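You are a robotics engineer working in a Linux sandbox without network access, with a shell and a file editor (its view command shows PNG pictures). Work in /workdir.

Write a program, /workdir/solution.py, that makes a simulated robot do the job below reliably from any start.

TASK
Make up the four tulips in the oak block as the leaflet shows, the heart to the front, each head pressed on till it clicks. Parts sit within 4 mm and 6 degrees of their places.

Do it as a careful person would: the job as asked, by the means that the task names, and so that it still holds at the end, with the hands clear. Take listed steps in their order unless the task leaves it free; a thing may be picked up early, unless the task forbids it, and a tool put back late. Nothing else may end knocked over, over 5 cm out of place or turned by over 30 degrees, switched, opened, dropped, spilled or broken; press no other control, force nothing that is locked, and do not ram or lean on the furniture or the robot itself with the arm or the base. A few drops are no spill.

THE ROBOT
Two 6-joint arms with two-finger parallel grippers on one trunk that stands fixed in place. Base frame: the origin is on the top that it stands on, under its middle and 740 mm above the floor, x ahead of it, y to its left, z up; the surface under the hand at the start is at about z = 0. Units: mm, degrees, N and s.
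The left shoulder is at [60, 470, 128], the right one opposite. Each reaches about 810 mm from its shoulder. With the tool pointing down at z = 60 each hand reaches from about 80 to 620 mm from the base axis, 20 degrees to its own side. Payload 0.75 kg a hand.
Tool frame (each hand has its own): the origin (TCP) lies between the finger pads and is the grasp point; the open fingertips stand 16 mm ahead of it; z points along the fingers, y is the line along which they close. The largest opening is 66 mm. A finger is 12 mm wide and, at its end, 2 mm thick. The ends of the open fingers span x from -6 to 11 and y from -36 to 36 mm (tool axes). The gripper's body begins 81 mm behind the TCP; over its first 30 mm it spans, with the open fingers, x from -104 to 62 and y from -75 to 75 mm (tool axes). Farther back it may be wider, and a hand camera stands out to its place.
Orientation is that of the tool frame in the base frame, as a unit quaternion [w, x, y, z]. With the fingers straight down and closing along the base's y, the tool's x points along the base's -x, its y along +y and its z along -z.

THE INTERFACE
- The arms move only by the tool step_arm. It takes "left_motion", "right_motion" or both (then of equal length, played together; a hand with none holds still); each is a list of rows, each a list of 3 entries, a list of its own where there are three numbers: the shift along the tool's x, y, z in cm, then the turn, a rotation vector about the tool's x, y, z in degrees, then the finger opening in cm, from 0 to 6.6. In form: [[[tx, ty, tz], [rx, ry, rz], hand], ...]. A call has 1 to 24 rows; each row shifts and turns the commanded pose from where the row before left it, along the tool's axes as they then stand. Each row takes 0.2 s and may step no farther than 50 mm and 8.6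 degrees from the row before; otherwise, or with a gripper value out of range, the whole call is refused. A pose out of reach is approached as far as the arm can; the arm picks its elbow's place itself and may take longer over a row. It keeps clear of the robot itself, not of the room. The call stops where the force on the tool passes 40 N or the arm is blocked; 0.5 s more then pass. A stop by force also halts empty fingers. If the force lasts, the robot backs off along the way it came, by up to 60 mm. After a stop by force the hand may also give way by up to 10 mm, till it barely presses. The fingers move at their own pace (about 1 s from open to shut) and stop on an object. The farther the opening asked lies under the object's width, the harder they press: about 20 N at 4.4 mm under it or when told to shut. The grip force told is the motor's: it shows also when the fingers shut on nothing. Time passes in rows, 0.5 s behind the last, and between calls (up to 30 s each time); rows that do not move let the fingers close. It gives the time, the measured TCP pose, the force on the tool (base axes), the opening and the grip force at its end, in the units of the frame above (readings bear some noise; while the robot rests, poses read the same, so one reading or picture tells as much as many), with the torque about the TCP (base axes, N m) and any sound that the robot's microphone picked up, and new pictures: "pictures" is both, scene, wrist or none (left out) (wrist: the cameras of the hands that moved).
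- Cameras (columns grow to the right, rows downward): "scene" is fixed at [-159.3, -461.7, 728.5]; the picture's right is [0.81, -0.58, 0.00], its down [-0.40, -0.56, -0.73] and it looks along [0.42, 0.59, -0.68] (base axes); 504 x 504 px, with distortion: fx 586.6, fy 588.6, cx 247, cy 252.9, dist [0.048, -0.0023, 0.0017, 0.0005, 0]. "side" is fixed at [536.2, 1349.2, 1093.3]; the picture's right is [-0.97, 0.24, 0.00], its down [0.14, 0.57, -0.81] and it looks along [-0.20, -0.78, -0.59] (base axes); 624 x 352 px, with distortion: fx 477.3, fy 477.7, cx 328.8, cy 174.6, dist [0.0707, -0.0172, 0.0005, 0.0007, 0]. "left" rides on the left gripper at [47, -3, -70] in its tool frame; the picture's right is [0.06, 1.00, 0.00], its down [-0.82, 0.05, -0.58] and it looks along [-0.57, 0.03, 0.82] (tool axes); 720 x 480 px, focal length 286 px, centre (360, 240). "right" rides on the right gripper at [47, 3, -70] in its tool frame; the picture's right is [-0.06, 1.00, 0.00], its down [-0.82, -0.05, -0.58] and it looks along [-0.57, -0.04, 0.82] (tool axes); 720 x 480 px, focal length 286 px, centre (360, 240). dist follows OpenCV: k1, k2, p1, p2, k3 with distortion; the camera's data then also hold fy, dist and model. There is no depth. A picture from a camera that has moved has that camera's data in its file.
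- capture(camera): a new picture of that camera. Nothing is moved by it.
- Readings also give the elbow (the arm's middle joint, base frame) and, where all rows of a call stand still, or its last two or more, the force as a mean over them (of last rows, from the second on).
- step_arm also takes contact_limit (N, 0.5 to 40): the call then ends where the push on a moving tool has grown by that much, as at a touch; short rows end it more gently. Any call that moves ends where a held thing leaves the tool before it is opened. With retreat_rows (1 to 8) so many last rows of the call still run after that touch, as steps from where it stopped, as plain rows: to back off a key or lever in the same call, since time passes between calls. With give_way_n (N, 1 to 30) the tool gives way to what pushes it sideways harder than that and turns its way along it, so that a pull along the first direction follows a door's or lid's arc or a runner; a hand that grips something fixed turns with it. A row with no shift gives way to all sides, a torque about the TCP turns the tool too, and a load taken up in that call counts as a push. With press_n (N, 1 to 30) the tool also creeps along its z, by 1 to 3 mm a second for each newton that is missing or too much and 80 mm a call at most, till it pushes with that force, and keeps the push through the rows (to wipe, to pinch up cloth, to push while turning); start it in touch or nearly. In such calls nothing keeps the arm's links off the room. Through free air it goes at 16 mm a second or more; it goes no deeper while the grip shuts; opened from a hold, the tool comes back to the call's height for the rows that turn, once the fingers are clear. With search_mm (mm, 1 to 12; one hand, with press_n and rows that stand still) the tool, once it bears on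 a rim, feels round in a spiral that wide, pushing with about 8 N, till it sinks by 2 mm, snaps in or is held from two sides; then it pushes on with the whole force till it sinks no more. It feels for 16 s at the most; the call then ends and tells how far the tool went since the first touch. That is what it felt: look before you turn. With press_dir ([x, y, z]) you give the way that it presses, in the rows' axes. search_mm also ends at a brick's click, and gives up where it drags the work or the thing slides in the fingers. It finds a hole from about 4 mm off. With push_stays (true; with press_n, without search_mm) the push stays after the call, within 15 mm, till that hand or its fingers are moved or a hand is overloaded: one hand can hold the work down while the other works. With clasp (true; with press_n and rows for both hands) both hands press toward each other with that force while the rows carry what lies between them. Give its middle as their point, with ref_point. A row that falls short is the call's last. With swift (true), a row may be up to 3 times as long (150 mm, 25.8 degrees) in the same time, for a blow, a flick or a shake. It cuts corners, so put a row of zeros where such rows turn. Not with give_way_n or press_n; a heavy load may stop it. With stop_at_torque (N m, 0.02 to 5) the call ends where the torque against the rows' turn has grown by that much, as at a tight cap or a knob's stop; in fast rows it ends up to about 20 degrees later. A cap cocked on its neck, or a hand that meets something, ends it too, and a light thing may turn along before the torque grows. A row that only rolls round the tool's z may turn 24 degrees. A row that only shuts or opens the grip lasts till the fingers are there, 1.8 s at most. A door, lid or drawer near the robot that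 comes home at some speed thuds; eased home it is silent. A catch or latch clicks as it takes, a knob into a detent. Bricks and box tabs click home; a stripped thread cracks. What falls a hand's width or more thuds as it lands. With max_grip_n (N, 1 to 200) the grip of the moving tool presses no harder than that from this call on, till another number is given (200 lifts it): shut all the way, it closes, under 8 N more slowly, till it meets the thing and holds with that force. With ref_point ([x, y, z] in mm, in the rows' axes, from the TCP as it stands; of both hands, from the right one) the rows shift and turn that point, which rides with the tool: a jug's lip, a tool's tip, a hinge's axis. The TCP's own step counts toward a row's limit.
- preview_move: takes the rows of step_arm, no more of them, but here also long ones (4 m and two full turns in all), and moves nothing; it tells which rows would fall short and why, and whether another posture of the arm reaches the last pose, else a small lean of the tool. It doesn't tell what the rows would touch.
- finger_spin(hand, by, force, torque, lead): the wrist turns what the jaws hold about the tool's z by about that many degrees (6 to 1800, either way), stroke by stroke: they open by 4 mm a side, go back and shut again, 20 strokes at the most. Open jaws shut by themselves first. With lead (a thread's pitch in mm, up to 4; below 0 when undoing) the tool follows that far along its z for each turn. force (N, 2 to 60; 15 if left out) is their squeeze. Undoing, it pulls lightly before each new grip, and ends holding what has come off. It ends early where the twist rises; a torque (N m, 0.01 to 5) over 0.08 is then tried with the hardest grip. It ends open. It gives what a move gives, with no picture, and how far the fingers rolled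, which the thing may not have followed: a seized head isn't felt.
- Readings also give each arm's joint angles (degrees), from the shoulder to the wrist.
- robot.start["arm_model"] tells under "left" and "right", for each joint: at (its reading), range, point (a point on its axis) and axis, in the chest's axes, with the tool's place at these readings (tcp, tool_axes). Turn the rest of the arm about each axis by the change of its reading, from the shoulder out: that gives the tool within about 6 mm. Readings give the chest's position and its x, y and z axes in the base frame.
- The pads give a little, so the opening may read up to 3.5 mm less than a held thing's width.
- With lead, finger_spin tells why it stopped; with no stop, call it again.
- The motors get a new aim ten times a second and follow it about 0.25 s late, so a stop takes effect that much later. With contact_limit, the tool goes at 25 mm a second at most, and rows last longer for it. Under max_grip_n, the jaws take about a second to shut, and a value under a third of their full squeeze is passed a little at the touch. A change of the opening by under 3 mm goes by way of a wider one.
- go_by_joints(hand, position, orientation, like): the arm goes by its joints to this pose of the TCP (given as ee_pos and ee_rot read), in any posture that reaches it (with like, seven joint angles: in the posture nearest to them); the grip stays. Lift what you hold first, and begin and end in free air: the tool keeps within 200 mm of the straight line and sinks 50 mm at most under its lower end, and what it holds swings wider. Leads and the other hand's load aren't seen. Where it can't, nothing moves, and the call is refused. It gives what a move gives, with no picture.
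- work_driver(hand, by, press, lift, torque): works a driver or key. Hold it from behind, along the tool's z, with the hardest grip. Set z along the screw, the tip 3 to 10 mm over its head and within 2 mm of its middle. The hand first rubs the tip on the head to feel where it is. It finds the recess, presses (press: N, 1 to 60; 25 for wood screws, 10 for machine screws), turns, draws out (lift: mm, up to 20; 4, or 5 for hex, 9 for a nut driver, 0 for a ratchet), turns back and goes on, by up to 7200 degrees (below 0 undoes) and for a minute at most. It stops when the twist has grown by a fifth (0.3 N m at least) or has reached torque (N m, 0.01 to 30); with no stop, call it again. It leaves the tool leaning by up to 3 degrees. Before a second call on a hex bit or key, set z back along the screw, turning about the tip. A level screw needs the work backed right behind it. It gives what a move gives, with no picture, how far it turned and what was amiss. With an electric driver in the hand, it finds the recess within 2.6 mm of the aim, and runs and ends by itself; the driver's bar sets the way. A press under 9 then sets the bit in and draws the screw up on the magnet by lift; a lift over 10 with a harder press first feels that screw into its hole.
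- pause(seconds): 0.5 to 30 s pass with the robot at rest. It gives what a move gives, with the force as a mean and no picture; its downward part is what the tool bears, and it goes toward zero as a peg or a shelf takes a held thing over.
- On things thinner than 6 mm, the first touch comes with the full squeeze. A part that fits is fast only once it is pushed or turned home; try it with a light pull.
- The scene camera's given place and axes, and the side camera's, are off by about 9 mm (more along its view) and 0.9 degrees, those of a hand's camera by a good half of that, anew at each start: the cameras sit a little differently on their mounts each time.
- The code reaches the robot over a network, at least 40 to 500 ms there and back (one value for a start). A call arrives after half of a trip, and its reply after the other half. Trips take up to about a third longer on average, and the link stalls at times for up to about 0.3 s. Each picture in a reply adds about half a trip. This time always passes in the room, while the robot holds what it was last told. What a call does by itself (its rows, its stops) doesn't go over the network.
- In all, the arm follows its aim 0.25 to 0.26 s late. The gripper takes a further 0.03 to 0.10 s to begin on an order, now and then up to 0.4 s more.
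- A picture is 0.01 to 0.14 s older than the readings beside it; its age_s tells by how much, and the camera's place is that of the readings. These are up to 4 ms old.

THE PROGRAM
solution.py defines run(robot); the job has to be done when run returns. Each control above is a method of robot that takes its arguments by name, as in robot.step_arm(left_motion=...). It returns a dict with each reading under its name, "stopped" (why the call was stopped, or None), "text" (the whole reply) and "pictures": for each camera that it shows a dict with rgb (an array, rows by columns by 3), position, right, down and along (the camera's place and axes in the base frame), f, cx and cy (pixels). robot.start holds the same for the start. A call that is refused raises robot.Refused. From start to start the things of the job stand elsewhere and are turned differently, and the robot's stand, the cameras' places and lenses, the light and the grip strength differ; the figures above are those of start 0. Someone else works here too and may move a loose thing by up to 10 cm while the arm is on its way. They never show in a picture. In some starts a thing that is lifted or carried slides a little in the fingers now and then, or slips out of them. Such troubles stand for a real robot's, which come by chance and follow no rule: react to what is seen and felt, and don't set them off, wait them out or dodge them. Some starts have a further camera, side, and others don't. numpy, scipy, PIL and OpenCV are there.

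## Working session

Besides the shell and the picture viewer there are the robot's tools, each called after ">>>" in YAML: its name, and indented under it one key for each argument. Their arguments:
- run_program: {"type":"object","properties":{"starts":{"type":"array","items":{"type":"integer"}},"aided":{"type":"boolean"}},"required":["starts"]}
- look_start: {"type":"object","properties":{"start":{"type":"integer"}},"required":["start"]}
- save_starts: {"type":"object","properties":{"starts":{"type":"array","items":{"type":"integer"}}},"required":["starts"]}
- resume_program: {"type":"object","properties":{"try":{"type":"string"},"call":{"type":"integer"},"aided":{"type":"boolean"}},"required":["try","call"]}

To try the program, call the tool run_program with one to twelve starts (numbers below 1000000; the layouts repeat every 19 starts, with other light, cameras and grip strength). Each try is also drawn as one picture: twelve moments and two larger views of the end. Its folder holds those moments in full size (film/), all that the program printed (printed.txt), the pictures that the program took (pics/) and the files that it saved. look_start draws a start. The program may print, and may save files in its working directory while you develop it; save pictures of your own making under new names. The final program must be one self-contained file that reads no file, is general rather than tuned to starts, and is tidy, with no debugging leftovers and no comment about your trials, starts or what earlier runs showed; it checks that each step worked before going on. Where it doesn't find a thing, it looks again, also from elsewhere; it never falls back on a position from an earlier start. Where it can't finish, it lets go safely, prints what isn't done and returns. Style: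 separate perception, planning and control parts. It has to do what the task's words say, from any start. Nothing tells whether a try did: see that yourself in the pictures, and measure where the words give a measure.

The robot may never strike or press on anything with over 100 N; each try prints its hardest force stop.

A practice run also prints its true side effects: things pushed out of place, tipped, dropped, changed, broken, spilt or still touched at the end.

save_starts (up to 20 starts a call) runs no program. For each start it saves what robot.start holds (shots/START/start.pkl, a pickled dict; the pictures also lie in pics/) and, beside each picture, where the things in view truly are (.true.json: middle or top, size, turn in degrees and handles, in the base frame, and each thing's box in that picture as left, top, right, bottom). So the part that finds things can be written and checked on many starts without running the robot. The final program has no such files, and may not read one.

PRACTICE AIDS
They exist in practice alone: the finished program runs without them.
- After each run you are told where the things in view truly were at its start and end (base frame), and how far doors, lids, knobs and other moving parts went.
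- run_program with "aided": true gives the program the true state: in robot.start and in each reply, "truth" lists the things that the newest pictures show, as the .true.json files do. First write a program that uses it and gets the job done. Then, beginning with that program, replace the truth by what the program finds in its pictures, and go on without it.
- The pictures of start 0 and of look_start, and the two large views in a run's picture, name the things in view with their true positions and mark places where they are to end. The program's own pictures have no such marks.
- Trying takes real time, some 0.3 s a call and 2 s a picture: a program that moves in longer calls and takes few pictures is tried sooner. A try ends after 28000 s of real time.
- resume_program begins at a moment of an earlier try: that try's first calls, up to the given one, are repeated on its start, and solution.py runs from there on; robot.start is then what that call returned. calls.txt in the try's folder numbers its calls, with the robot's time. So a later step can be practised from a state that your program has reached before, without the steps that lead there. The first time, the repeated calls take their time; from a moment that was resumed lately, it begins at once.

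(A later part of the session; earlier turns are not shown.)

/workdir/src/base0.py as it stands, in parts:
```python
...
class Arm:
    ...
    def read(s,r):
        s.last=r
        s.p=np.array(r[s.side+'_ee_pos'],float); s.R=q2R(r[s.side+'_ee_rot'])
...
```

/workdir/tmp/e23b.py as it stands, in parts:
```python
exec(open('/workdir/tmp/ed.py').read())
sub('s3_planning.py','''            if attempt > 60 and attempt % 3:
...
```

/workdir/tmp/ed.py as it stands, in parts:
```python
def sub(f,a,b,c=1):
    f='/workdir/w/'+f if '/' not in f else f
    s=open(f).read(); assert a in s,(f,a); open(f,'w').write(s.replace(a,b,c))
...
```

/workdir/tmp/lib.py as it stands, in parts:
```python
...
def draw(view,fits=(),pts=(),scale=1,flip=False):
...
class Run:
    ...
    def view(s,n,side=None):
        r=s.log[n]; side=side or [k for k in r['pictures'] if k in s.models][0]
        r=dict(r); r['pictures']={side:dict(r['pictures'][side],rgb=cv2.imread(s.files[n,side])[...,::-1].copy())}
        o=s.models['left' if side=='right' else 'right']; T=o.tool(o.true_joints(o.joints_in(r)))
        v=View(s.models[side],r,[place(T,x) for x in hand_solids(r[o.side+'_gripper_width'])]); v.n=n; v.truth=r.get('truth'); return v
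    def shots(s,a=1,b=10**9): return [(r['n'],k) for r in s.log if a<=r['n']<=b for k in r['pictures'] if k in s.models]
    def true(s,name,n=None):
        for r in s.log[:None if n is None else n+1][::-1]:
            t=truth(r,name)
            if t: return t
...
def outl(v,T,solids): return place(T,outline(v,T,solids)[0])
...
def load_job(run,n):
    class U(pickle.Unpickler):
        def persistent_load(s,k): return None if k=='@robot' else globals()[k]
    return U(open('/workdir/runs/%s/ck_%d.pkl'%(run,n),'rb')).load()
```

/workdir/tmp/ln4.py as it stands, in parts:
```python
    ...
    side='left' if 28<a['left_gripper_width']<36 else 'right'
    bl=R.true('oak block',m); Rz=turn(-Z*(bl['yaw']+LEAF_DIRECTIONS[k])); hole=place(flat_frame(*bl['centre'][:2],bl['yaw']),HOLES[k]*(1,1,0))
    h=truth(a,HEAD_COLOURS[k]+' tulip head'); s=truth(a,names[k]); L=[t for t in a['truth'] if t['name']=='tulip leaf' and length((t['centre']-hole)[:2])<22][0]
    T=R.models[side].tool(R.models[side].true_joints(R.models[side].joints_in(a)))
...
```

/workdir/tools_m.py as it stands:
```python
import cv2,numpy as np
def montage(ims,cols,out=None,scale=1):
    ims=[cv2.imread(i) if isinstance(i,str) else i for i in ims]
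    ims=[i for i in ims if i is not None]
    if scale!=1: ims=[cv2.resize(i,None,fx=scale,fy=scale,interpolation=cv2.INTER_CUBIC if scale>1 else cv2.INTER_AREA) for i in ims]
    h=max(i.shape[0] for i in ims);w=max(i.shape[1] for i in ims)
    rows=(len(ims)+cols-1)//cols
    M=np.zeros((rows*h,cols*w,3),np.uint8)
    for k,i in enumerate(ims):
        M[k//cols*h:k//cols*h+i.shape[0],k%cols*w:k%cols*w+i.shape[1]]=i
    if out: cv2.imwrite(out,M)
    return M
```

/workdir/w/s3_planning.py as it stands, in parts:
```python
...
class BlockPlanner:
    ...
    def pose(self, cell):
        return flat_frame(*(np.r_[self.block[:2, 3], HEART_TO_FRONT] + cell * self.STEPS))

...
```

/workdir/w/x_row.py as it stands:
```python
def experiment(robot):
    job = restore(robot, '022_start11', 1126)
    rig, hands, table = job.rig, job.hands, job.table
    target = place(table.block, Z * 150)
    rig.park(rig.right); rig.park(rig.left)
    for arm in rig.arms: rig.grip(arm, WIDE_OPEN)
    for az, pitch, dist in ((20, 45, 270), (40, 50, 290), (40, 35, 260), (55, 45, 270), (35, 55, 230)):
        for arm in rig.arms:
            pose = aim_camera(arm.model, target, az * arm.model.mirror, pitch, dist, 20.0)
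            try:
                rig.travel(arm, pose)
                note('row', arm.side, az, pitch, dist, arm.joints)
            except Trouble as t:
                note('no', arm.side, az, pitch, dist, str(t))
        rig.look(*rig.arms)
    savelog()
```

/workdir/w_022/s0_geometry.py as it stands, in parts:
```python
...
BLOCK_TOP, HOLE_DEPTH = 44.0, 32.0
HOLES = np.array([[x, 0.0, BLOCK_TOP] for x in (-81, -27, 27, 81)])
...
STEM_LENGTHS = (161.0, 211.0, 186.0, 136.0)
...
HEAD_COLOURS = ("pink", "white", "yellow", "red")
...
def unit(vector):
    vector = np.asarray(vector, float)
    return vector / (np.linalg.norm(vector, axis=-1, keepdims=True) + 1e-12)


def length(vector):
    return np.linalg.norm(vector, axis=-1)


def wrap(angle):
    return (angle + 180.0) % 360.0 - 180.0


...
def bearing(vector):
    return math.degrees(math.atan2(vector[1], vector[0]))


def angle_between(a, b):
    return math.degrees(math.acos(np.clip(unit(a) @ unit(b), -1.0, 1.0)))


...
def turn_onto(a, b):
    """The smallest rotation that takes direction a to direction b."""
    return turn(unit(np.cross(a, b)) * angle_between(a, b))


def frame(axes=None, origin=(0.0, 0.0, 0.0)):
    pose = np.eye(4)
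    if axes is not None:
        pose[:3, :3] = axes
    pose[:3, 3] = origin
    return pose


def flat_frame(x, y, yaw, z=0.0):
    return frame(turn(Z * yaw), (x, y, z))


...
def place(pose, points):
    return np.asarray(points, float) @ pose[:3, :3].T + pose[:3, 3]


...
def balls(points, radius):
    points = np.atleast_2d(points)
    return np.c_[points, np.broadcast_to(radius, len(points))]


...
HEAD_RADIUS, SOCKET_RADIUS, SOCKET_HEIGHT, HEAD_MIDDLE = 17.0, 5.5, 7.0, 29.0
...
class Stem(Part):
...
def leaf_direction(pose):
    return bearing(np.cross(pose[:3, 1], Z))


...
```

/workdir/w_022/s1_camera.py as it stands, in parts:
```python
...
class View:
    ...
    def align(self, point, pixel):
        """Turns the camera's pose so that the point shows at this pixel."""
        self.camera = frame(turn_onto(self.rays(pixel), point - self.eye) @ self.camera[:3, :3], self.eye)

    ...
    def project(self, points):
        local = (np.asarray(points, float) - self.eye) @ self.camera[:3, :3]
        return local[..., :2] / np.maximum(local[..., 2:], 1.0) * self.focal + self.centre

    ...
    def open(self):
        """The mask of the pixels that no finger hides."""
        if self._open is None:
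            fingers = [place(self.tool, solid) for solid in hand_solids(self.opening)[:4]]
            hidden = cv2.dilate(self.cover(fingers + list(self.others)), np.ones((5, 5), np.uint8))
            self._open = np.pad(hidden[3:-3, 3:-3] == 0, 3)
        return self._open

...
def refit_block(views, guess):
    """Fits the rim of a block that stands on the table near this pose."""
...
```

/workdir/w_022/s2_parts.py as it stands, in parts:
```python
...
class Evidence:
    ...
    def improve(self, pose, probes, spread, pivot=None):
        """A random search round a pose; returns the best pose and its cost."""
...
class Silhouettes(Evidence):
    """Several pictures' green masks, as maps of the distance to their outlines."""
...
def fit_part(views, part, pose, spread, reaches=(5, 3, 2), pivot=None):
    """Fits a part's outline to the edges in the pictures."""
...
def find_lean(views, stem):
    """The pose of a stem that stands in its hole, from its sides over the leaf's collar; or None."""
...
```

```bash
cd /workdir/tmp; cat > rv2.py <<'E'
from lib import *
R=Run('024_start11'); S=R.shots(); print(S)
ims=[R.view(n,k).rgb[::-1,::-1,::-1][:, 140:580] for n,k in S]
cv2.imwrite('o.png',np.vstack([np.hstack(ims[0::2][:4]),np.hstack(ims[1::2][:4])]))
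E
python3 rv2.py; sed -n '/^def refit_block/,/^def /p' ../w/s1_camera.py; sed -n 1,175p ../w/s2_parts.py
```

```text
[(1134, 'right'), (1134, 'left'), (1138, 'right'), (1138, 'left'), (1141, 'right'), (1141, 'left'), (1144, 'right'), (1144, 'left'), (1147, 'right'), (1147, 'left')]
def refit_block(views, guess):
    """Fits the rim of a block that stands on the table near this pose."""

    def observe(pose, reach):
        found = [block_edges(view, pose, reach) for view in views]
        return [marks for marks, _ in found], sum(count for _, count in found)

    return fit_pose(levelled(guess), observe, [0.01, 0.01, 2.0, 4.0, 4.0, 0.5], (14, 7, 4))


def levelled(pose):


# =============================================================================================
# Perception: the loose parts
# =============================================================================================

def outline(view, pose, solids, spacing=3.0):
    """Points on the outline that convex solids have together in a picture, and its outward normals."""
    points, pixels, normals, owners, hulls = [], [], [], [], []
    for k, solid in enumerate(solids):
        corners = view.project(place(pose, solid))
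        order = cv2.convexHull(corners.astype(np.float32), returnPoints=False).ravel()
        order = np.r_[order, order[0]]
        sides = np.diff(corners[order], axis=0)
        outward = unit(sides[:, ::-1] * (1, -1))
        walked = np.r_[0.0, np.cumsum(length(sides))]
        stops = np.linspace(0.0, walked[-1], int(min(walked[-1] / spacing, 150)) + 4)[:-1] + 0.01
        side = np.minimum(np.searchsorted(walked, stops) - 1, len(sides) - 1)
        share = ((stops - walked[side]) / (length(sides[side]) + 1e-9))[:, None]
        points.append(solid[order[side]] * (1 - share) + solid[order[side + 1]] * share)
        pixels.append(corners[order[side]] + sides[side] * share)
        normals.append(outward[side])
        owners.append(np.full(len(stops), k))
        hulls.append((outward, (outward * corners[order[:-1]]).sum(1)))
    points, pixels, normals, owners = map(np.concatenate, (points, pixels, normals, owners))
    free = view.pick(view.open, pixels) & ((place(pose, points) - view.eye) @ view.camera[:3, 2] > 20)
    for k, (outward, limits) in enumerate(hulls):
        free &= (owners == k) | (((pixels + 0.8 * normals) @ outward.T - limits).max(1) > 0)
    return points[free], normals[free]


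def green_edge(inside, outside):
    """Weighs the steps from a green part to something else."""
    return np.clip(greenness(inside) / 0.04, 0, 1) * np.clip((0.08 - greenness(outside)) / 0.06, 0, 1)


def is_green(colour):
    return greenness(colour) > 0.03


def paleness(colour):
    """0 on wood and coloured things, rising to 1 on white ones."""
    brightest = colour.max(-1)
    return np.clip((colour.min(-1) / (brightest + 1.0) - 0.62) / 0.25, 0, 1) * np.clip((brightest - 70.0) / 40.0, 0, 1)


def petal_tints(colour):
    """How much pixel values have the tint of each head, from 0 to 1."""
    red, green, blue = np.moveaxis(colour + 6.0, -1, 0)
    reddish = (green < 0.48 * red) & (blue < 0.52 * red) & (blue > 0.72 * green)
    pinkish = (blue - green > 0.02 * red) & (green < 0.91 * red) & (red > 60) & ~reddish
    yellowish = (blue < 0.45 * green + np.maximum(green - 215.0, 0.0) * 1.5) & (green > 0.66 * red) & (green < 1.03 * red)
    whitish = np.clip(2.0 * blue / np.maximum(red, green) - 1.0, 0, 1) * np.clip((red - 60.0) / 40.0, 0, 1) * ~pinkish
    return {"red": 1.0 * reddish, "pink": 1.0 * pinkish, "yellow": 1.0 * yellowish, "white": whitish}


def petal_likeness(name, colour):
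    """How much pixel values look like petals of this colour, from 0 to 1. Glints and shadows count a little."""
    tints = petal_tints(colour)
    if name == "white":
        return tints[name]
    kin = 0.0 if name == "yellow" else 0.4 * (tints["red"] + tints["pink"])
    return np.maximum(np.maximum(tints[name], kin), 0.5 * paleness(colour) * (colour[..., 0] > 225))


def green_mask(view):
    """The pixels of green parts, without their glints and bores."""
    mask = cv2.morphologyEx(is_green(view.colour).astype(np.uint8), cv2.MORPH_CLOSE, np.ones((2, 2), np.uint8))
    _, labels, stats, _ = cv2.connectedComponentsWithStats(1 - mask, connectivity=4)
    return (mask > 0) | (stats[:, cv2.CC_STAT_AREA] < 150)[labels]


class Evidence:
    """Maps, made from several pictures, by which costs(poses, probes) judges many poses of a part at once."""

    def improve(self, pose, probes, spread, pivot=None):
        """A random search round a pose; returns the best pose and its cost."""
        random = np.random.default_rng(0)
        pivot = shifted(pose, pose[:3, :3] @ probes[0, :3]) if pivot is None else pivot
        spread = np.array(spread, float)
        changes = np.zeros((1, 6))
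        for shrink in (1.0, 0.6, 0.35, 0.2, 0.1):
            changes = np.vstack([changes, changes[random.integers(len(changes), size=700)]
                                 + random.normal(size=(700, 6)) * spread * shrink])
            poses = pivot @ screws(changes) @ inverse(pivot) @ pose
            costs = self.costs(poses, probes) + 0.01 * ((changes / spread) ** 2).sum(1)
            order = np.argsort(costs)
            changes = changes[order[:10]]
        return poses[order[0]], costs[order[0]]


class Petals(Evidence):
    """Maps of how much several pictures look like one head's petals."""

    AROUND = np.array([heading(angle)[:2] for angle in range(0, 360, 20)])

    def __init__(self, views, colour):
        self.views = views
        self.maps = [np.where(view.open, petal_likeness(colour, view.colour), np.nan) for view in views]
        self.greens = [np.where(view.open, is_green(view.colour), 0.5) for view in views]
        self.tints = []
        for view in views:
            tints = petal_tints(view.colour)
            foreign = sum(tint for name, tint in tints.items() if name not in (colour, "white")) * (view.colour[..., 0] > 135)
            self.tints.append(np.where(view.open, np.minimum(2.0 * tints[colour], 1.0) - foreign, 0.4))

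    def costs(self, poses, _probes=None):
        """From 0 where petals fill a head's outline and end at it, to 3 where nothing is to be seen of it."""
        axes, feet, scores = poses[:, None, :3, 2], poses[:, None, :3, 3], []
        for view, image, green, tint in zip(self.views, self.maps, self.greens, self.tints):
            sight = unit(feet + HEAD_MIDDLE * axes - view.eye)
            right = unit(np.cross(view.camera[:3, 1], sight))
            outward = self.AROUND[:, :1] * right + self.AROUND[:, 1:] * np.cross(sight, right)
            lengthwise = (outward * axes).sum(-1, keepdims=True)
            radial = outward - lengthwise * axes
            section = BULB[(lengthwise * BULB[:, 0] + length(radial)[..., None] * BULB[:, 1]).argmax(-1)]
            rim = feet + section[..., :1] * axes + section[..., 1:] * unit(radial)
            inner, near_in, near_out, outer = (view.pick(image, view.project(rim + outward * band)) for band in (-4.5, -1.5, 1.5, 4.5))
            steps = np.clip(np.stack([inner - outer, near_in - near_out]) / 0.2, -1, 1)
            # The socket shows unless the petals are turned toward the camera.
            bare = np.clip(((sight * axes).sum(-1)[:, 0] + 0.6) / 0.3, 0, 1)
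            socket = view.pick(green, view.project(feet + 2.5 * axes + 3.0 * outward[:, ::3])).mean(1)
            stain = np.clip(0.5 - view.pick(tint, view.project(rim - 8.0 * outward)).mean(1), 0, 1)
            scores.append(0.8 * np.nan_to_num(steps, nan=0.35).mean((0, 2)) + 0.2 * (bare * socket + (1 - bare) * 0.6) - stain)
        return 3.0 * (1.0 - np.mean(scores, 0))

    def seeds(self, region, count):
        """The places in a region that look most like the middle of a head."""
        grid = box_corners(np.arange(0.0, 700.0, 5.0), np.arange(-600.0, 600.0, 5.0), [0.0])
        grid = np.vstack([grid[region(grid)] + Z * height for height in (16.0, 27.0, 39.0, 60.0)])
        scores = np.zeros(len(grid))
        for view, image, tint in zip(self.views, self.maps, self.tints):
            pixels, scales = view.project(grid)[:, None], view.focal / length(grid - view.eye)[:, None, None]
            inner, outer = (view.pick(image, pixels + scales * self.AROUND[::2] * radius) for radius in (11.0, 31.0))
            stain = np.clip(0.5 - view.pick(tint, pixels + scales * self.AROUND[::2] * 9.0).mean(1), 0, 1)
            scores += (np.nan_to_num(np.clip((inner - outer) / 0.3, -1, 1), nan=0.2).mean(1) - stain) / len(self.views)
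        return grid[spread_out(grid, -scores, 20.0, count, -0.2)]


class Silhouettes(Evidence):
    """Several pictures' green masks, as maps of the distance to their outlines."""

    def __init__(self, views):
        self.views, self.maps = views, []
        for view in views:
            mask = green_mask(view)
            outside, inside = (cv2.distanceTransform(some.astype(np.uint8), cv2.DIST_L2, 5)
                               for some in (~mask, mask | ~view.open))
            self.maps.append(np.where(view.open, np.where(mask, 0.5 - inside, outside - 0.5), np.nan))

    def excess(self, centres, radii):
        """For each picture, how far balls stand out of the mask; nan where they are hidden."""
        for view, distances in zip(self.views, self.maps):
            depths = (centres - view.eye) @ view.camera[:3, 2]
            yield view.pick(distances, view.project(centres)) * np.where(depths > 20, depths, np.nan) / view.focal + radii

    def costs(self, poses, probes):
        """How badly a part at each of these poses would fill the masks; about 0.4 if it is there."""
        centres = np.einsum("nij,kj->nki", poses[:, :3, :3], probes[:, :3]) + poses[:, None, :3, 3]
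        costs = [np.where(np.isnan(excess), 1.3, np.clip(excess, 0, 4) + 0.4 * np.clip(-excess, 0, 5))
                 for excess in self.excess(centres, probes[:, 3])]
        return np.mean(costs, (0, 2))

    def seeds(self, radius, heights, region, count):
        """Places in a region where a ball of this radius fits into the masks."""
        points = []
        for view, distances in zip(self.views, self.maps):
            inside = np.nan_to_num(-distances).astype(np.float32)
            ridge = (inside >= cv2.dilate(inside, np.ones((5, 5), np.uint8)) - 0.3) & (inside > 0.4 * radius)
            pixels = np.argwhere(ridge)[:, ::-1]
            pixels = pixels[region(view.on_level(pixels, 15.0))]
            pixels = pixels[::max(1, len(pixels) // 600)]
            points += [view.on_level(pixels, height) for height in heights]
        points = np.vstack(points)
        poses = np.tile(np.eye(4), (len(points), 1, 1))
```

View /workdir/tmp/o.png

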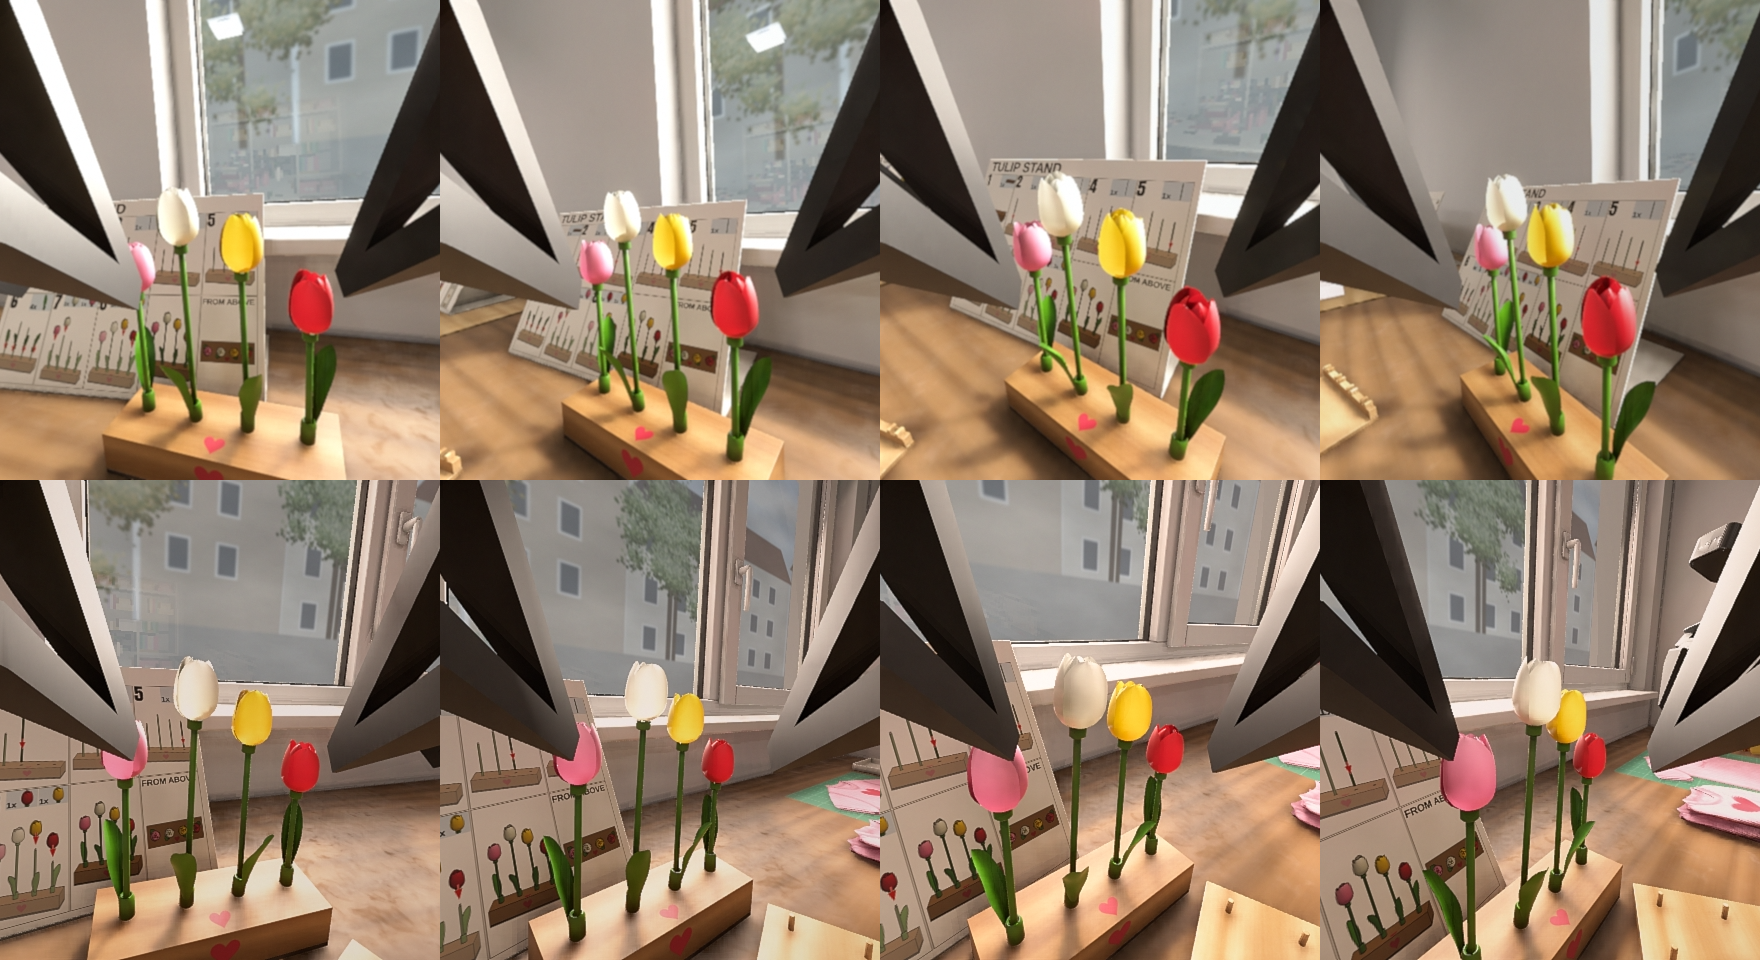

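```bash
cd /workdir; sed -n '/^def fit_part/,/^def find_head/p' w/s2_parts.py | head -90; sed -n '/^def fit_sides/,/^def /p;/^def seen_twice/,/^def /p;/^def find_again/,/^def /p' w/s2_parts.py; grep -n "^def \|^class " w/s2_parts.py | tr '\n' ' '
```

```text
def fit_part(views, part, pose, spread, reaches=(5, 3, 2), pivot=None):
    """Fits a part's outline to the edges in the pictures."""

    def petal_edge(inside, outside):
        return np.maximum(green_edge(inside, outside), np.clip(4 * (petal_likeness(part.colour, inside) - petal_likeness(part.colour, outside)), 0, 1))

    def observe(pose, reach):
        marks, sought = [], 0
        for view in views:
            points, normals = outline(view, pose, part.solids)
            sought += len(points)
            if len(points) and part.colour == "green":
                marks.append(find_edges(view, pose, points, normals, reach, green_edge))
            elif len(points):
                # Petals are uneven, so their marks count for less than the socket's.
                some = find_edges(view, pose, points, normals, reach + 1.5 * view.scale(pose[:3, 3]), petal_edge)
                weights = np.where(length(some.points[:, :2]) < SOCKET_RADIUS + 0.1, 1.0, 0.4 / view.scale(pose[:3, 3]))
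                marks.append(some._replace(normals=some.normals * weights[:, None]))
        return marks, sought

    return fit_pose(pose, observe, spread, reaches, pivot)


def seen_twice(fit):
    return sum(len(marks.points) > 12 for marks in fit.marks) >= 2


def around(spot, radius):
    """A test for points that lie within this distance of a spot on the table."""
    return lambda points: length(points[:, :2] - np.asarray(spot)[:2]) < radius


def find_leaves(views, region, count):
    """Looks for leaves that stand or lie in a region; returns the good fits, the best first."""
    leaf, silhouettes = Leaf(0), Silhouettes(views)
    collar = frame(origin=Z * COLLAR_HEIGHT / 2)
    seeds = silhouettes.seeds(COLLAR_RADIUS, np.arange(5.0, 60.0, 2.0), region, 25 * count)
    standing, lying = attitudes([0], 9, range(0, 360, 10)), attitudes(range(60, 111, 10), 9, range(0, 360, 24))
    signature = leaf.probes[[0, -1, -5, -6], :3]
    guesses = []
    for seed, axes in itertools.product(seeds, (standing, lying)):
        poses = np.tile(frame(origin=seed), (len(axes), 1, 1))
        poses[:, :3, :3] = axes
        poses = poses @ inverse(collar)
        for probes, keep in ((leaf.probes[-6:-4], 250), (leaf.probes, 8)):
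            costs = silhouettes.costs(poses, probes)
            order = np.argsort(costs)[:keep]
            poses, costs = poses[order], costs[order]
        guesses += zip(poses, costs)

    def distinct(guesses, spacing, most):
        keys = np.array([place(pose, signature).ravel() for pose, _ in guesses])
        return [guesses[k][0] for k in spread_out(keys, np.array([cost for _, cost in guesses]), spacing, most, 2.6)]

    def is_new(pose):
        spine = np.vstack([Z * 9, BLADE_SECTIONS[2::2, 1]])
        return all(np.sort(length(place(pose, spine)[:, None] - place(fit.pose, spine)).min(1))[1] > 7 for fit in found)

    found = []
    for _ in range(count + 2):
        tried = distinct(guesses, 14.0, 8)
        rough = [silhouettes.improve(pose, leaf.probes, [5, 5, 14, 2, 2, 2], pose @ collar) for pose in tried]
        rough = [(pose, cost) for pose, cost in rough if is_new(pose) and place(pose, leaf.bulk[:, :3])[:, 2].min() > -7]
        fits = [fit_part(views, leaf, pose, [3, 3, 6, 2, 2, 2], pivot=pose @ collar) for pose in distinct(rough, 6.0, 4)]
        for fit in sorted(fits, key=lambda fit: -fit.support):
            if fit.support > 0.55 and seen_twice(fit) and is_new(fit.pose):
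                found.append(fit)
        guesses = [(pose, cost) for pose, cost in guesses if is_new(pose) and not any(pose is other for other in tried)]
        if len(found) >= count:
            break
    return sorted(found, key=lambda fit: -fit.support)[:count]


def find_head(views, head, region):
def seen_twice(fit):
    return sum(len(marks.points) > 12 for marks in fit.marks) >= 2


def around(spot, radius):
def fit_sides(views, pose, low, high, spread, reaches=(6, 3, 2)):
    """Fits the two sides of a stem between two heights."""

    def observe(pose, reach):
        marks, sought = [], 0
        for view in views:
            sideways = unit(np.cross(Z, place(inverse(pose), view.eye)))
            spine = along(Z * low, Z * high, 1.5)
            points = np.vstack([spine + sideways * STEM_RADIUS, spine - sideways * STEM_RADIUS])
            outward = unit(view.project(place(pose, points)) - view.project(place(pose, points * Z)))
            normals = line_normals(view, pose, points, Z)
            normals *= np.sign((normals * outward).sum(1))[:, None]
            seen = view.shows(place(pose, points))
            sought += seen.sum()
            if seen.any():
                marks.append(find_edges(view, pose, points[seen], normals[seen], reach, green_edge))
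        return marks, sought

    return fit_pose(pose, observe, spread, reaches, pose @ frame(origin=Z * (low + high) / 2))


def slipped(pose, pads, turns, slides):
def find_again(view, part):
    """Fits a part to one close picture, which tells little about how far off it is."""
    middle = place(part.pose, part.probes[0, :3])
    pivot = frame(turn_onto(Z, middle - view.eye), middle)
    guess = part.pose
    if part.colour == "green":
        guess, _ = Silhouettes([view]).improve(guess, part.probes, [0.3, 0.3, 1, 3, 3, 0.01], pivot)
    return fit_part([view], part, guess, [0.2, 0.2, 1, 3, 3, 0.05], (8, 4, 2), pivot)


def fit_closely(views, part, pose, spread):
7:def outline(view, pose, solids, spacing=3.0): 32:def green_edge(inside, outside): 37:def is_green(colour): 41:def paleness(colour): 47:def petal_tints(colour): 57:def petal_likeness(name, colour): 66:def green_mask(view): 73:class Evidence: 92:class Petals(Evidence): 140:class Silhouettes(Evidence): 181:def screws(sixes): 188:def spread_out(points, costs, spacing, count, limit): 198:def attitudes(tilts, spacing, spins): 204:def fit_part(views, part, pose, spread, reaches=(5, 3, 2), pivot=None): 227:def seen_twice(fit): 231:def around(spot, radius): 236:def find_leaves(views, region, count): 277:def find_head(views, head, region): 291:def trace_stem(view, line): 311:def green_lines(view, distances): 330:def lift_line(silhouettes, view, ends): 343:def find_stems(views, stems): 369:def on_the_table(stem, pose): 377:def rim_contrast(views, images, corners, poses, band): 391:def find_leaflet(views): 406:def find_board(views, feet): 429:def triangulate(views, pixels): 439:def hole_pixel(view, guess): 460:def holes_agree(views, holes): 468:def find_hole(views, guess): 476:def green_end(view, pose, reach): 492:def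 find_shoulder(views, stem): 502:def find_stem_top(views, stem): 512:def stem_excess(view, stem): 518:def fit_sides(views, pose, low, high, spread, reaches=(6, 3, 2)): 539:def slipped(pose, pads, turns, slides): 544:def find_held(views, part, guess, pads, play): 567:def fit_foot(views, pose): 577:def find_again(view, part): 587:def fit_closely(views, part, pose, spread): 599:def find_lean(views, stem): 608:def find_threaded_leaf(views, hole, highest): 
```

```bash
cd /workdir/tmp; cat > rv3.py <<'E'
from lib import *
R=Run('024_start11'); job=load_job('022_start11',1126); T=job.table
def tr(n,k):
    b=R.true('oak block',n); h=R.true(HEAD_COLOURS[k]+' tulip head',n)
    return (np.subtract(h['centre'],place(flat_frame(*b['centre'][:2],b['yaw']),HOLES[k]*(1,1,0))))[:2]
def head_on(views,head,shoulder):
    return fit_part(views,head,shoulder,[2,2,0.01,1.5,1.5,1.0],(7,4,2))
for n in (1134,1138,1141,1144,1147):
    views=[R.view(n,s) for s in('left','right')]
    print(n,'true ',[tr(n,k).round(1).tolist() for k in range(4)])
    fb=refit_block(views,T.block); print('  block',fb.support,(fb.pose[:3,3]-T.block[:3,3]).round(1),[ (f.support.__round__(2),(f.pose[:3,3]-T.block[:3,3]).round(1)) for f in (refit_block([v],T.block) for v in views)])
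    for mode in (0,1):
        if mode:
            for v in views:
                f=refit_block([v],T.block); v.align(place(T.block,Z*BLOCK_TOP),v.project(place(f.pose,Z*BLOCK_TOP)))
        A,B=[],[]
        for k in range(4):
            stem=T.stems[k]; l=find_lean(views,stem)
            if l is None: A.append(None); l=stem.pose
            else: A.append((l[:2,2]*(stem.shoulder+HEAD_MIDDLE)-tr(n,k)).round(1).tolist())
            f=head_on(views,T.heads[k],l@frame(origin=Z*stem.shoulder))
            B.append((((place(f.pose,Z*HEAD_MIDDLE)-stem.pose[:3,3])[:2]-tr(n,k)).round(1).tolist(),round(f.support,2)))
        print('  ',mode,'stem err',A); print('     head err',B)
E
python3 rv3.py
```

```text
1134 true  [[0.6, 1.0], [-7.5, -1.0], [-0.5, -2.0], [1.4, -4.0]]
  block 0.7873303167420814 [ 0.6  1.3 -0.9] [(0.9, array([ 0. ,  2.5, -0.1])), (0.85, array([ 0.1,  0.4, -0.6]))]
   0 stem err [[9.5, 1.9], [5.4, 0.8], [2.6, 2.7], [2.5, 1.0]]
     head err [([6.3, 1.7], 0.91), ([3.2, 2.5], 0.65), ([1.8, 2.3], 0.92), ([-0.5, 2.2], 0.9)]
   1 stem err [[8.1, 1.0], [5.3, 0.6], [1.4, 2.5], [1.9, 1.0]]
     head err [([4.3, 0.2], 0.92), ([1.7, 1.5], 0.63), ([-0.1, 1.6], 0.91), ([-2.9, 1.9], 0.91)]
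1138 true  [[0.6, 1.0], [-7.5, -1.0], [-0.5, -2.0], [1.4, -4.0]]
  block 0.8058252427184466 [ 0.7  1.  -1.7] [(0.82, array([-0. ,  2.6, -0.3])), (0.84, array([-0.6,  0.1, -1. ]))]
   0 stem err [[3.8, 0.2], [0.7, 1.3], [0.1, 3.3], [0.7, 2.1]]
     head err [([3.0, 2.0], 0.77), ([0.0, 1.2], 0.43), ([-0.4, 1.8], 0.92), ([-0.4, 1.9], 0.84)]
   1 stem err [[3.6, -0.2], [0.5, 1.1], [-0.4, 3.0], [-0.2, 1.6]]
     head err [([2.8, 0.7], 0.79), ([-0.6, 0.0], 0.44), ([-1.4, 0.7], 0.94), ([-2.1, 1.0], 0.83)]
1141 true  [[0.6, 1.0], [-7.5, -1.0], [-0.5, -2.0], [1.4, -4.0]]
  block 0.8656716417910447 [ 0.6  0.6 -1.9] [(0.86, array([ 0. ,  2.5, -0.3])), (0.91, array([-0.1, -0.1, -1.3]))]
   0 stem err [[2.7, 1.0], [1.4, 1.0], [0.5, 2.9], [1.4, 1.5]]
     head err [([3.5, 1.8], 0.88), ([-0.6, -1.1], 0.42), ([0.1, 1.2], 0.93), ([-0.6, 1.8], 0.94)]
   1 stem err [[2.7, 0.7], [1.2, 1.0], [0.2, 2.6], [0.8, 1.4]]
     head err [([2.7, 0.6], 0.88), ([-1.0, -1.5], 0.39), ([-0.8, 0.6], 0.89), ([-1.9, 1.3], 0.94)]
1144 true  [[0.6, 1.0], [-7.5, -1.0], [-0.5, -2.0], [1.4, -4.0]]
  block 0.8611111111111112 [ 0.4  0.3 -1.4] [(0.86, array([-0.2,  2. , -0.4])), (0.82, array([-0.2, -1.6, -0.6]))]
   0 stem err [[2.2, 0.2], [0.6, 0.1], [-0.3, 2.7], [0.3, 0.3]]
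     head err [([1.8, 1.4], 0.85), ([-0.1, -0.6], 0.64), ([-0.7, 0.4], 0.7), ([-1.2, 0.6], 0.84)]
   1 stem err [[2.1, 0.2], [0.4, 0.2], [-0.4, 2.8], [-0.0, 0.3]]
     head err [([1.0, 1.3], 0.87), ([-0.6, -0.8], 0.65), ([-1.4, 0.4], 0.69), ([-2.0, 0.4], 0.84)]
1147 true  [[0.6, 1.0], [-7.5, -1.0], [-0.5, -2.0], [1.4, -4.0]]
  block 0.7086092715231788 [ 0.7  0.6 -1.4] [(0.82, array([ 0.3,  2.1, -0.3])), (0.75, array([-1.2, -1.4, -0.5]))]
   0 stem err [[6.1, 0.1], [0.4, 1.4], [-0.3, 3.5], [-0.1, 1.6]]
     head err [([3.7, 1.2], 0.89), ([1.8, 2.9], 0.43), ([-0.9, 1.9], 0.79), ([-1.5, 2.7], 0.83)]
   1 stem err [[5.8, -0.1], [0.2, 1.4], [-0.8, 3.3], [-1.0, 1.6]]
     head err [([2.5, 0.5], 0.84), ([0.2, 1.9], 0.43), ([-2.2, 1.4], 0.82), ([-3.4, 2.5], 0.84)]
```

```bash
cd /workdir/tmp; cat > rv4.py <<'E'
from lib import *
R=Run('024_start11'); job=load_job('022_start11',1126); T=job.table
def tr(n,k):
    b=R.true('oak block',n); h=R.true(HEAD_COLOURS[k]+' tulip head',n)
    return (np.subtract(h['centre'],place(flat_frame(*b['centre'][:2],b['yaw']),HOLES[k]*(1,1,0))))[:2]
print('true ',[tr(1141,k).round(1).tolist() for k in range(4)],bearing(T.block[:3,0]))
ims=[]
for n in (1134,1138,1141,1144,1147):
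  views=[R.view(n,s) for s in('left','right')]; row=[]
  for v in views:
    f=refit_block([v],T.block); B=f.pose; out=[]; pts=[]
    for k in range(4):
        stem,head=T.stems[k],T.heads[k]
        foot=frame(origin=place(B,HOLES[k])-Z*HOLE_DEPTH); guess=foot@frame(origin=Z*stem.shoulder); mid=place(guess,Z*HEAD_MIDDLE)
        pivot=frame(turn_onto(Z,mid-v.eye),mid)
        h=fit_part([v],head,guess,[0.1,0.1,2.5,4,4,0.05],(12,7,4,2),pivot)
        side=unit(np.cross(Z,mid-v.eye))
        out.append('%5.1f (%5.1f) s%.2f'%((place(h.pose,Z*HEAD_MIDDLE)-mid)@side-tr(n,k)@side[:2],tr(n,k)@side[:2],h.support)); pts.append(outl(v,h.pose,head.solids))
    print(n,v.model.side[0],'yaw %.1f'%bearing(B[:3,0]),' | '.join(out))
    row.append(draw(v,[f],pts,1,True)[140:,180:540])
  ims.append(np.vstack(row))
cv2.imwrite('o.png',np.hstack(ims))
E
python3 rv4.py
```

```text
true  [[0.6, 1.0], [-7.5, -1.0], [-0.5, -2.0], [1.4, -4.0]] -90.29218166927707
1134 l yaw -90.3   0.2 (  1.0) s0.73 |   1.1 ( -2.6) s0.40 |   0.6 ( -2.0) s0.92 |  -0.5 ( -2.5) s0.91
1134 r yaw -90.4  -1.9 (  0.5) s0.89 |   0.6 (  2.2) s0.75 |   1.5 ( -1.8) s0.92 |   1.8 ( -4.0) s0.85
1138 l yaw -90.3   1.6 (  1.2) s0.66 |   2.4 ( -5.0) s0.11 |  -0.7 ( -1.8) s0.93 |  -0.9 ( -1.5) s0.84
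1138 r yaw -90.3  -1.5 (  0.2) s0.82 |   0.4 (  4.4) s0.75 |   1.3 ( -1.3) s0.87 |   1.4 ( -4.2) s0.87
1141 l yaw -90.4   0.2 (  1.1) s0.96 |  -3.9 ( -4.9) s0.17 |  -0.5 ( -1.8) s0.97 |  -0.6 ( -1.3) s0.93
1141 r yaw -90.4  -1.1 (  0.1) s0.89 |  -1.3 (  4.6) s0.46 |   0.9 ( -1.4) s0.87 |   1.3 ( -4.3) s0.85
1144 l yaw -90.4   0.9 (  1.2) s0.94 |  -1.6 ( -6.4) s0.56 |  -1.1 ( -1.5) s0.63 |  -1.3 ( -0.5) s0.88
1144 r yaw -90.4  -0.1 ( -0.1) s0.76 |   0.3 (  5.8) s0.77 |   1.5 ( -0.8) s0.69 |   2.2 ( -4.0) s0.82
1147 l yaw -90.3   0.2 (  1.1) s0.88 |   2.2 ( -4.4) s0.18 |  -1.1 ( -1.9) s0.91 |  -0.8 ( -1.6) s0.85
1147 r yaw -90.4  -1.4 (  0.2) s0.82 |   1.3 (  4.0) s0.75 |   2.7 ( -1.5) s0.82 |   4.0 ( -4.2) s0.78
```

View /workdir/tmp/o.png

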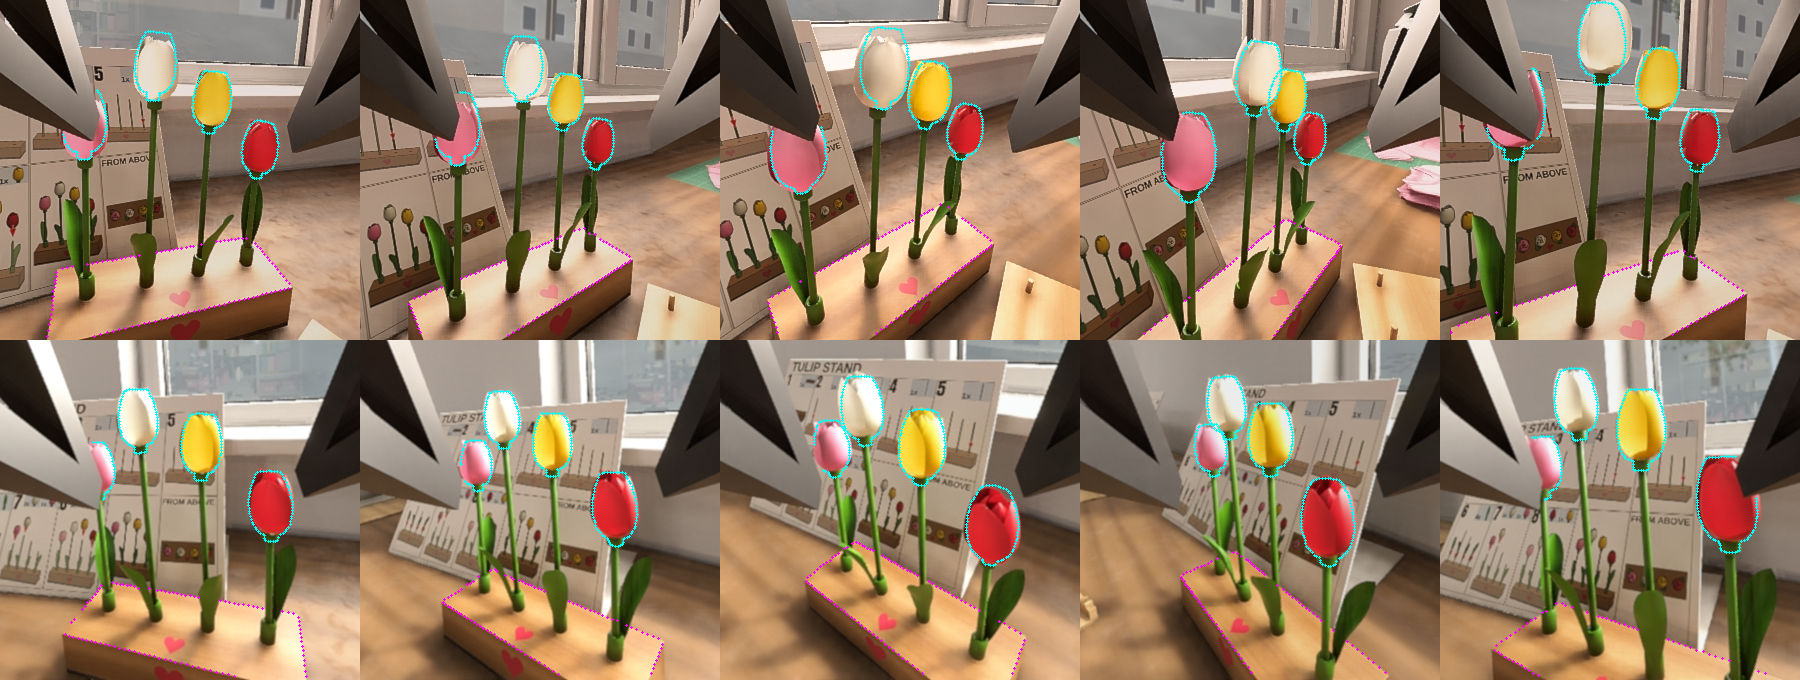

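```bash
cd /workdir; cat > tmp/e23c.py <<'E'
exec(open('/workdir/tmp/ed.py').read())
sub('s2_parts.py','def find_threaded_leaf(views, hole, highest):','''def head_aside(view, block, number, head):
    """A level direction across the view, and how far a fitted head's middle lies that way from over its hole; or None."""
    stem = Stem(STEM_LENGTHS[number])
    upright = frame(origin=place(block, HOLES[number]) + Z * (stem.shoulder - HOLE_DEPTH))
    middle = place(upright, Z * HEAD_MIDDLE)
    pivot, across = frame(turn_onto(Z, middle - view.eye), upright[:3, 3]), unit(np.cross(Z, middle - view.eye))
    neck = np.vstack([stem.probes[-2:] - (0.0, 0.0, stem.shoulder, 0.0), balls([Z * 2.5] * 2, SOCKET_RADIUS - 1.0)])
    by_neck, _ = Silhouettes([view]).improve(upright, neck, [0.1, 0.1, 0.1, 4, 4, 0.01], pivot)
    fit = max((fit_part([view], head, guess, [0.1, 0.1, 2, 3, 3, 0.05], reaches, pivot)
               for guess, reaches in ((upright, (12, 7, 4, 2)), (by_neck, (4, 3, 2)))), key=lambda fit: fit.support)
    return (across, (place(fit.pose, Z * HEAD_MIDDLE) - middle) @ across) if fit.support > 0.3 else None


def find_head_leans(views, block, heads):
    """How far the middle of each fitted head is from over its hole; None for those that are not seen from two sides."""
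    fits = [refit_block([view], block) for view in views]
    leans = []
    for number, head in enumerate(heads):
        asides = [head_aside(view, fit.pose if fit.support > 0.15 else block, number, head) for view, fit in zip(views, fits)]
        asides = [aside for aside in asides if aside]
        crossed = any(40 < angle_between(a[0], b[0]) < 140 for a, b in itertools.combinations(asides, 2))
        leans.append(np.linalg.lstsq(*map(np.array, zip(*asides)), rcond=None)[0] if crossed else None)
    return leans


def find_threaded_leaf(views, hole, highest):''')
E
python3 tmp/e23c.py; cd tmp; cat > rv5.py <<'E'
from lib import *
R=Run('024_start11'); job=load_job('022_start11',1126); T=job.table
def tr(n,k):
    b=R.true('oak block',n); h=R.true(HEAD_COLOURS[k]+' tulip head',n)
    return (np.subtract(h['centre'],place(flat_frame(*b['centre'][:2],-90.55),HOLES[k]*(1,1,0))))[:2]
for n in (1134,1138,1141,1144,1147):
    views=[R.view(n,s) for s in('left','right')]; t=time.time()
    print(n,[None if l is None else (l[:2]-tr(n,k)).round(1).tolist() for k,l in enumerate(find_head_leans(views,T.block,T.heads))],round(time.time()-t,1))
E
python3 rv5.py; cat > lf9.py <<'E'
from lib import *
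for d in ('022_start11','022_start8','022_start15'):
    R=Run(d); cks=sorted(int(f.split('_')[-1][:-4]) for f in glob.glob(R.d+'/ck_*.pkl'))
    n0=[n[0] for n in R.notes if n[1]=='CHECKPOINT' and n[2]=='the yellow head'][0]; job=load_job(d,n0); T=job.table; prev=n0
    def terr(n,k):
        b=R.true('oak block',n); hole=place(flat_frame(*b['centre'][:2],b['yaw']),HOLES[k])
        for r in R.log[n::-1]:
            L=[t for t in r.get('truth') or [] if t['name']=='tulip leaf' and length((t['centre']-hole)[:2])<22]
            if L: return wrap(L[0]['yaw']+90)
    nl=[n[0] for n in R.notes if n[1]=='CHECKPOINT' and n[2]=='leaf 3'][0]
    print(d,'true dir after leaves',[terr(nl,k) for k in range(4)],'after heads',[terr(n0,k) for k in range(4)],'block',bearing(T.block[:3,0]).__round__(1),R.true('oak block')['yaw'])
    for n in R.notes:
        if n[1]=='leaf' and n[0]>n0:
            k=n[2]; S=R.shots(prev+1,n[0])[-3:]; prev=n[0]; views=[R.view(*s) for s in S]; stem=T.stems[k]
            l=find_lean(views,stem)
            if l is None: continue
            a=find_threaded_leaf(views,l@frame(origin=Z*HOLE_DEPTH),stem.size-HOLE_DEPTH)
            print('  ',n[0],k,'old err %.1f'%wrap(n[5]-terr(n[0],k)),'new err',a and round(wrap(leaf_direction(a.pose)-terr(n[0],k)),1),a and round(a.support,2))
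E
python3 lf9.py; sed -n '/^def fit_closely/,/^def /p' ../w/s2_parts.py
```

```text
1134 [None, None, None, None] 0.5
1138 [[1.3, 0.0], None, [-1.4, 0.5], [-1.3, 0.8]] 0.4
1141 [[0.6, -0.2], None, [-0.9, 0.4], [-0.7, 0.8]] 0.5
1144 [[0.0, 0.7], [-1.3, -1.1], [-1.4, 0.5], [-1.4, 1.2]] 0.6
1147 [[1.1, -0.2], None, [-3.0, 1.4], [-3.4, 3.1]] 0.6
022_start11 true dir after leaves [32.0, 151.0, -151.0, -35.0] after heads [33.0, 154.0, -154.0, -33.0] block -90.3 -91.0
   1139 0 old err -0.6 new err -0.6 0.69
   1147 1 old err 2.5 new err 2.5 0.66
   1165 1 old err 1.0 new err 1.1 0.65
   1183 1 old err 0.9 new err 0.9 0.65
   1204 1 old err 1.3 new err 1.3 0.64
   1221 1 old err 1.2 new err 1.2 0.65
   1240 1 old err 1.5 new err 1.5 0.66
   1258 2 old err -1.0 new err -1.0 0.57
   1277 2 old err -0.7 new err -0.6 0.65
   1299 2 old err -0.5 new err -0.7 0.65
   1310 3 old err -0.7 new err -0.7 0.8
   1333 3 old err -0.4 new err -0.4 0.76
   1353 3 old err -1.7 new err -1.7 0.79
   1375 3 old err -1.2 new err -1.2 0.78
022_start8 true dir after leaves [35.0, 153.0, -148.0, -34.0] after heads [30.0, 150.0, -149.0, -33.0] block -89.9 -90.0
   1117 0 old err -1.4 new err -1.4 0.8
   1140 0 old err 0.2 new err 0.2 0.82
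   1148 1 old err -0.5 new err -0.5 0.86
   1168 1 old err -0.0 new err -0.0 0.88
   1175 2 old err 0.2 new err 0.2 0.8
   1194 2 old err -0.7 new err -0.7 0.86
   1218 2 old err -0.5 new err -0.5 0.85
   1238 2 old err 0.3 new err 0.3 0.85
   1250 3 old err 0.6 new err 0.6 0.85
   1273 3 old err 0.4 new err 0.4 0.86
022_start15 true dir after leaves [37.0, 153.0, -150.0, -34.0] after heads [38.0, 152.0, -150.0, -28.0] block -88.7 -88.0
   827 0 old err -0.4 new err -0.4 0.76
   847 0 old err -0.7 new err -0.7 0.78
   854 1 old err -0.4 new err -0.4 0.78
   860 2 old err -0.2 new err -0.2 0.74
   866 3 old err -2.7 new err -2.7 0.82
   889 3 old err -0.3 new err -0.3 0.74
   908 3 old err -0.8 new err -0.8 0.81
def fit_closely(views, part, pose, spread):
    """Fits a part to close pictures, whose cameras are then made to agree on its place."""
    fit = fit_part(views, part, pose, spread, (8, 5))
    for _ in range(2):
        middle = fit.pose @ frame(origin=part.probes[:, :3].mean(0))
        for view in views:
            alone = fit_part([view], part, fit.pose, [0.01, 0.01, 0.01, 1, 1, 1], (4, 2), middle).pose
            view.align(middle[:3, 3], view.project(place(alone, part.probes[:, :3].mean(0))))
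        fit = fit_part(views, part, fit.pose, spread, (4, 2, 2), middle)
    return fit


def find_lean(views, stem):
```

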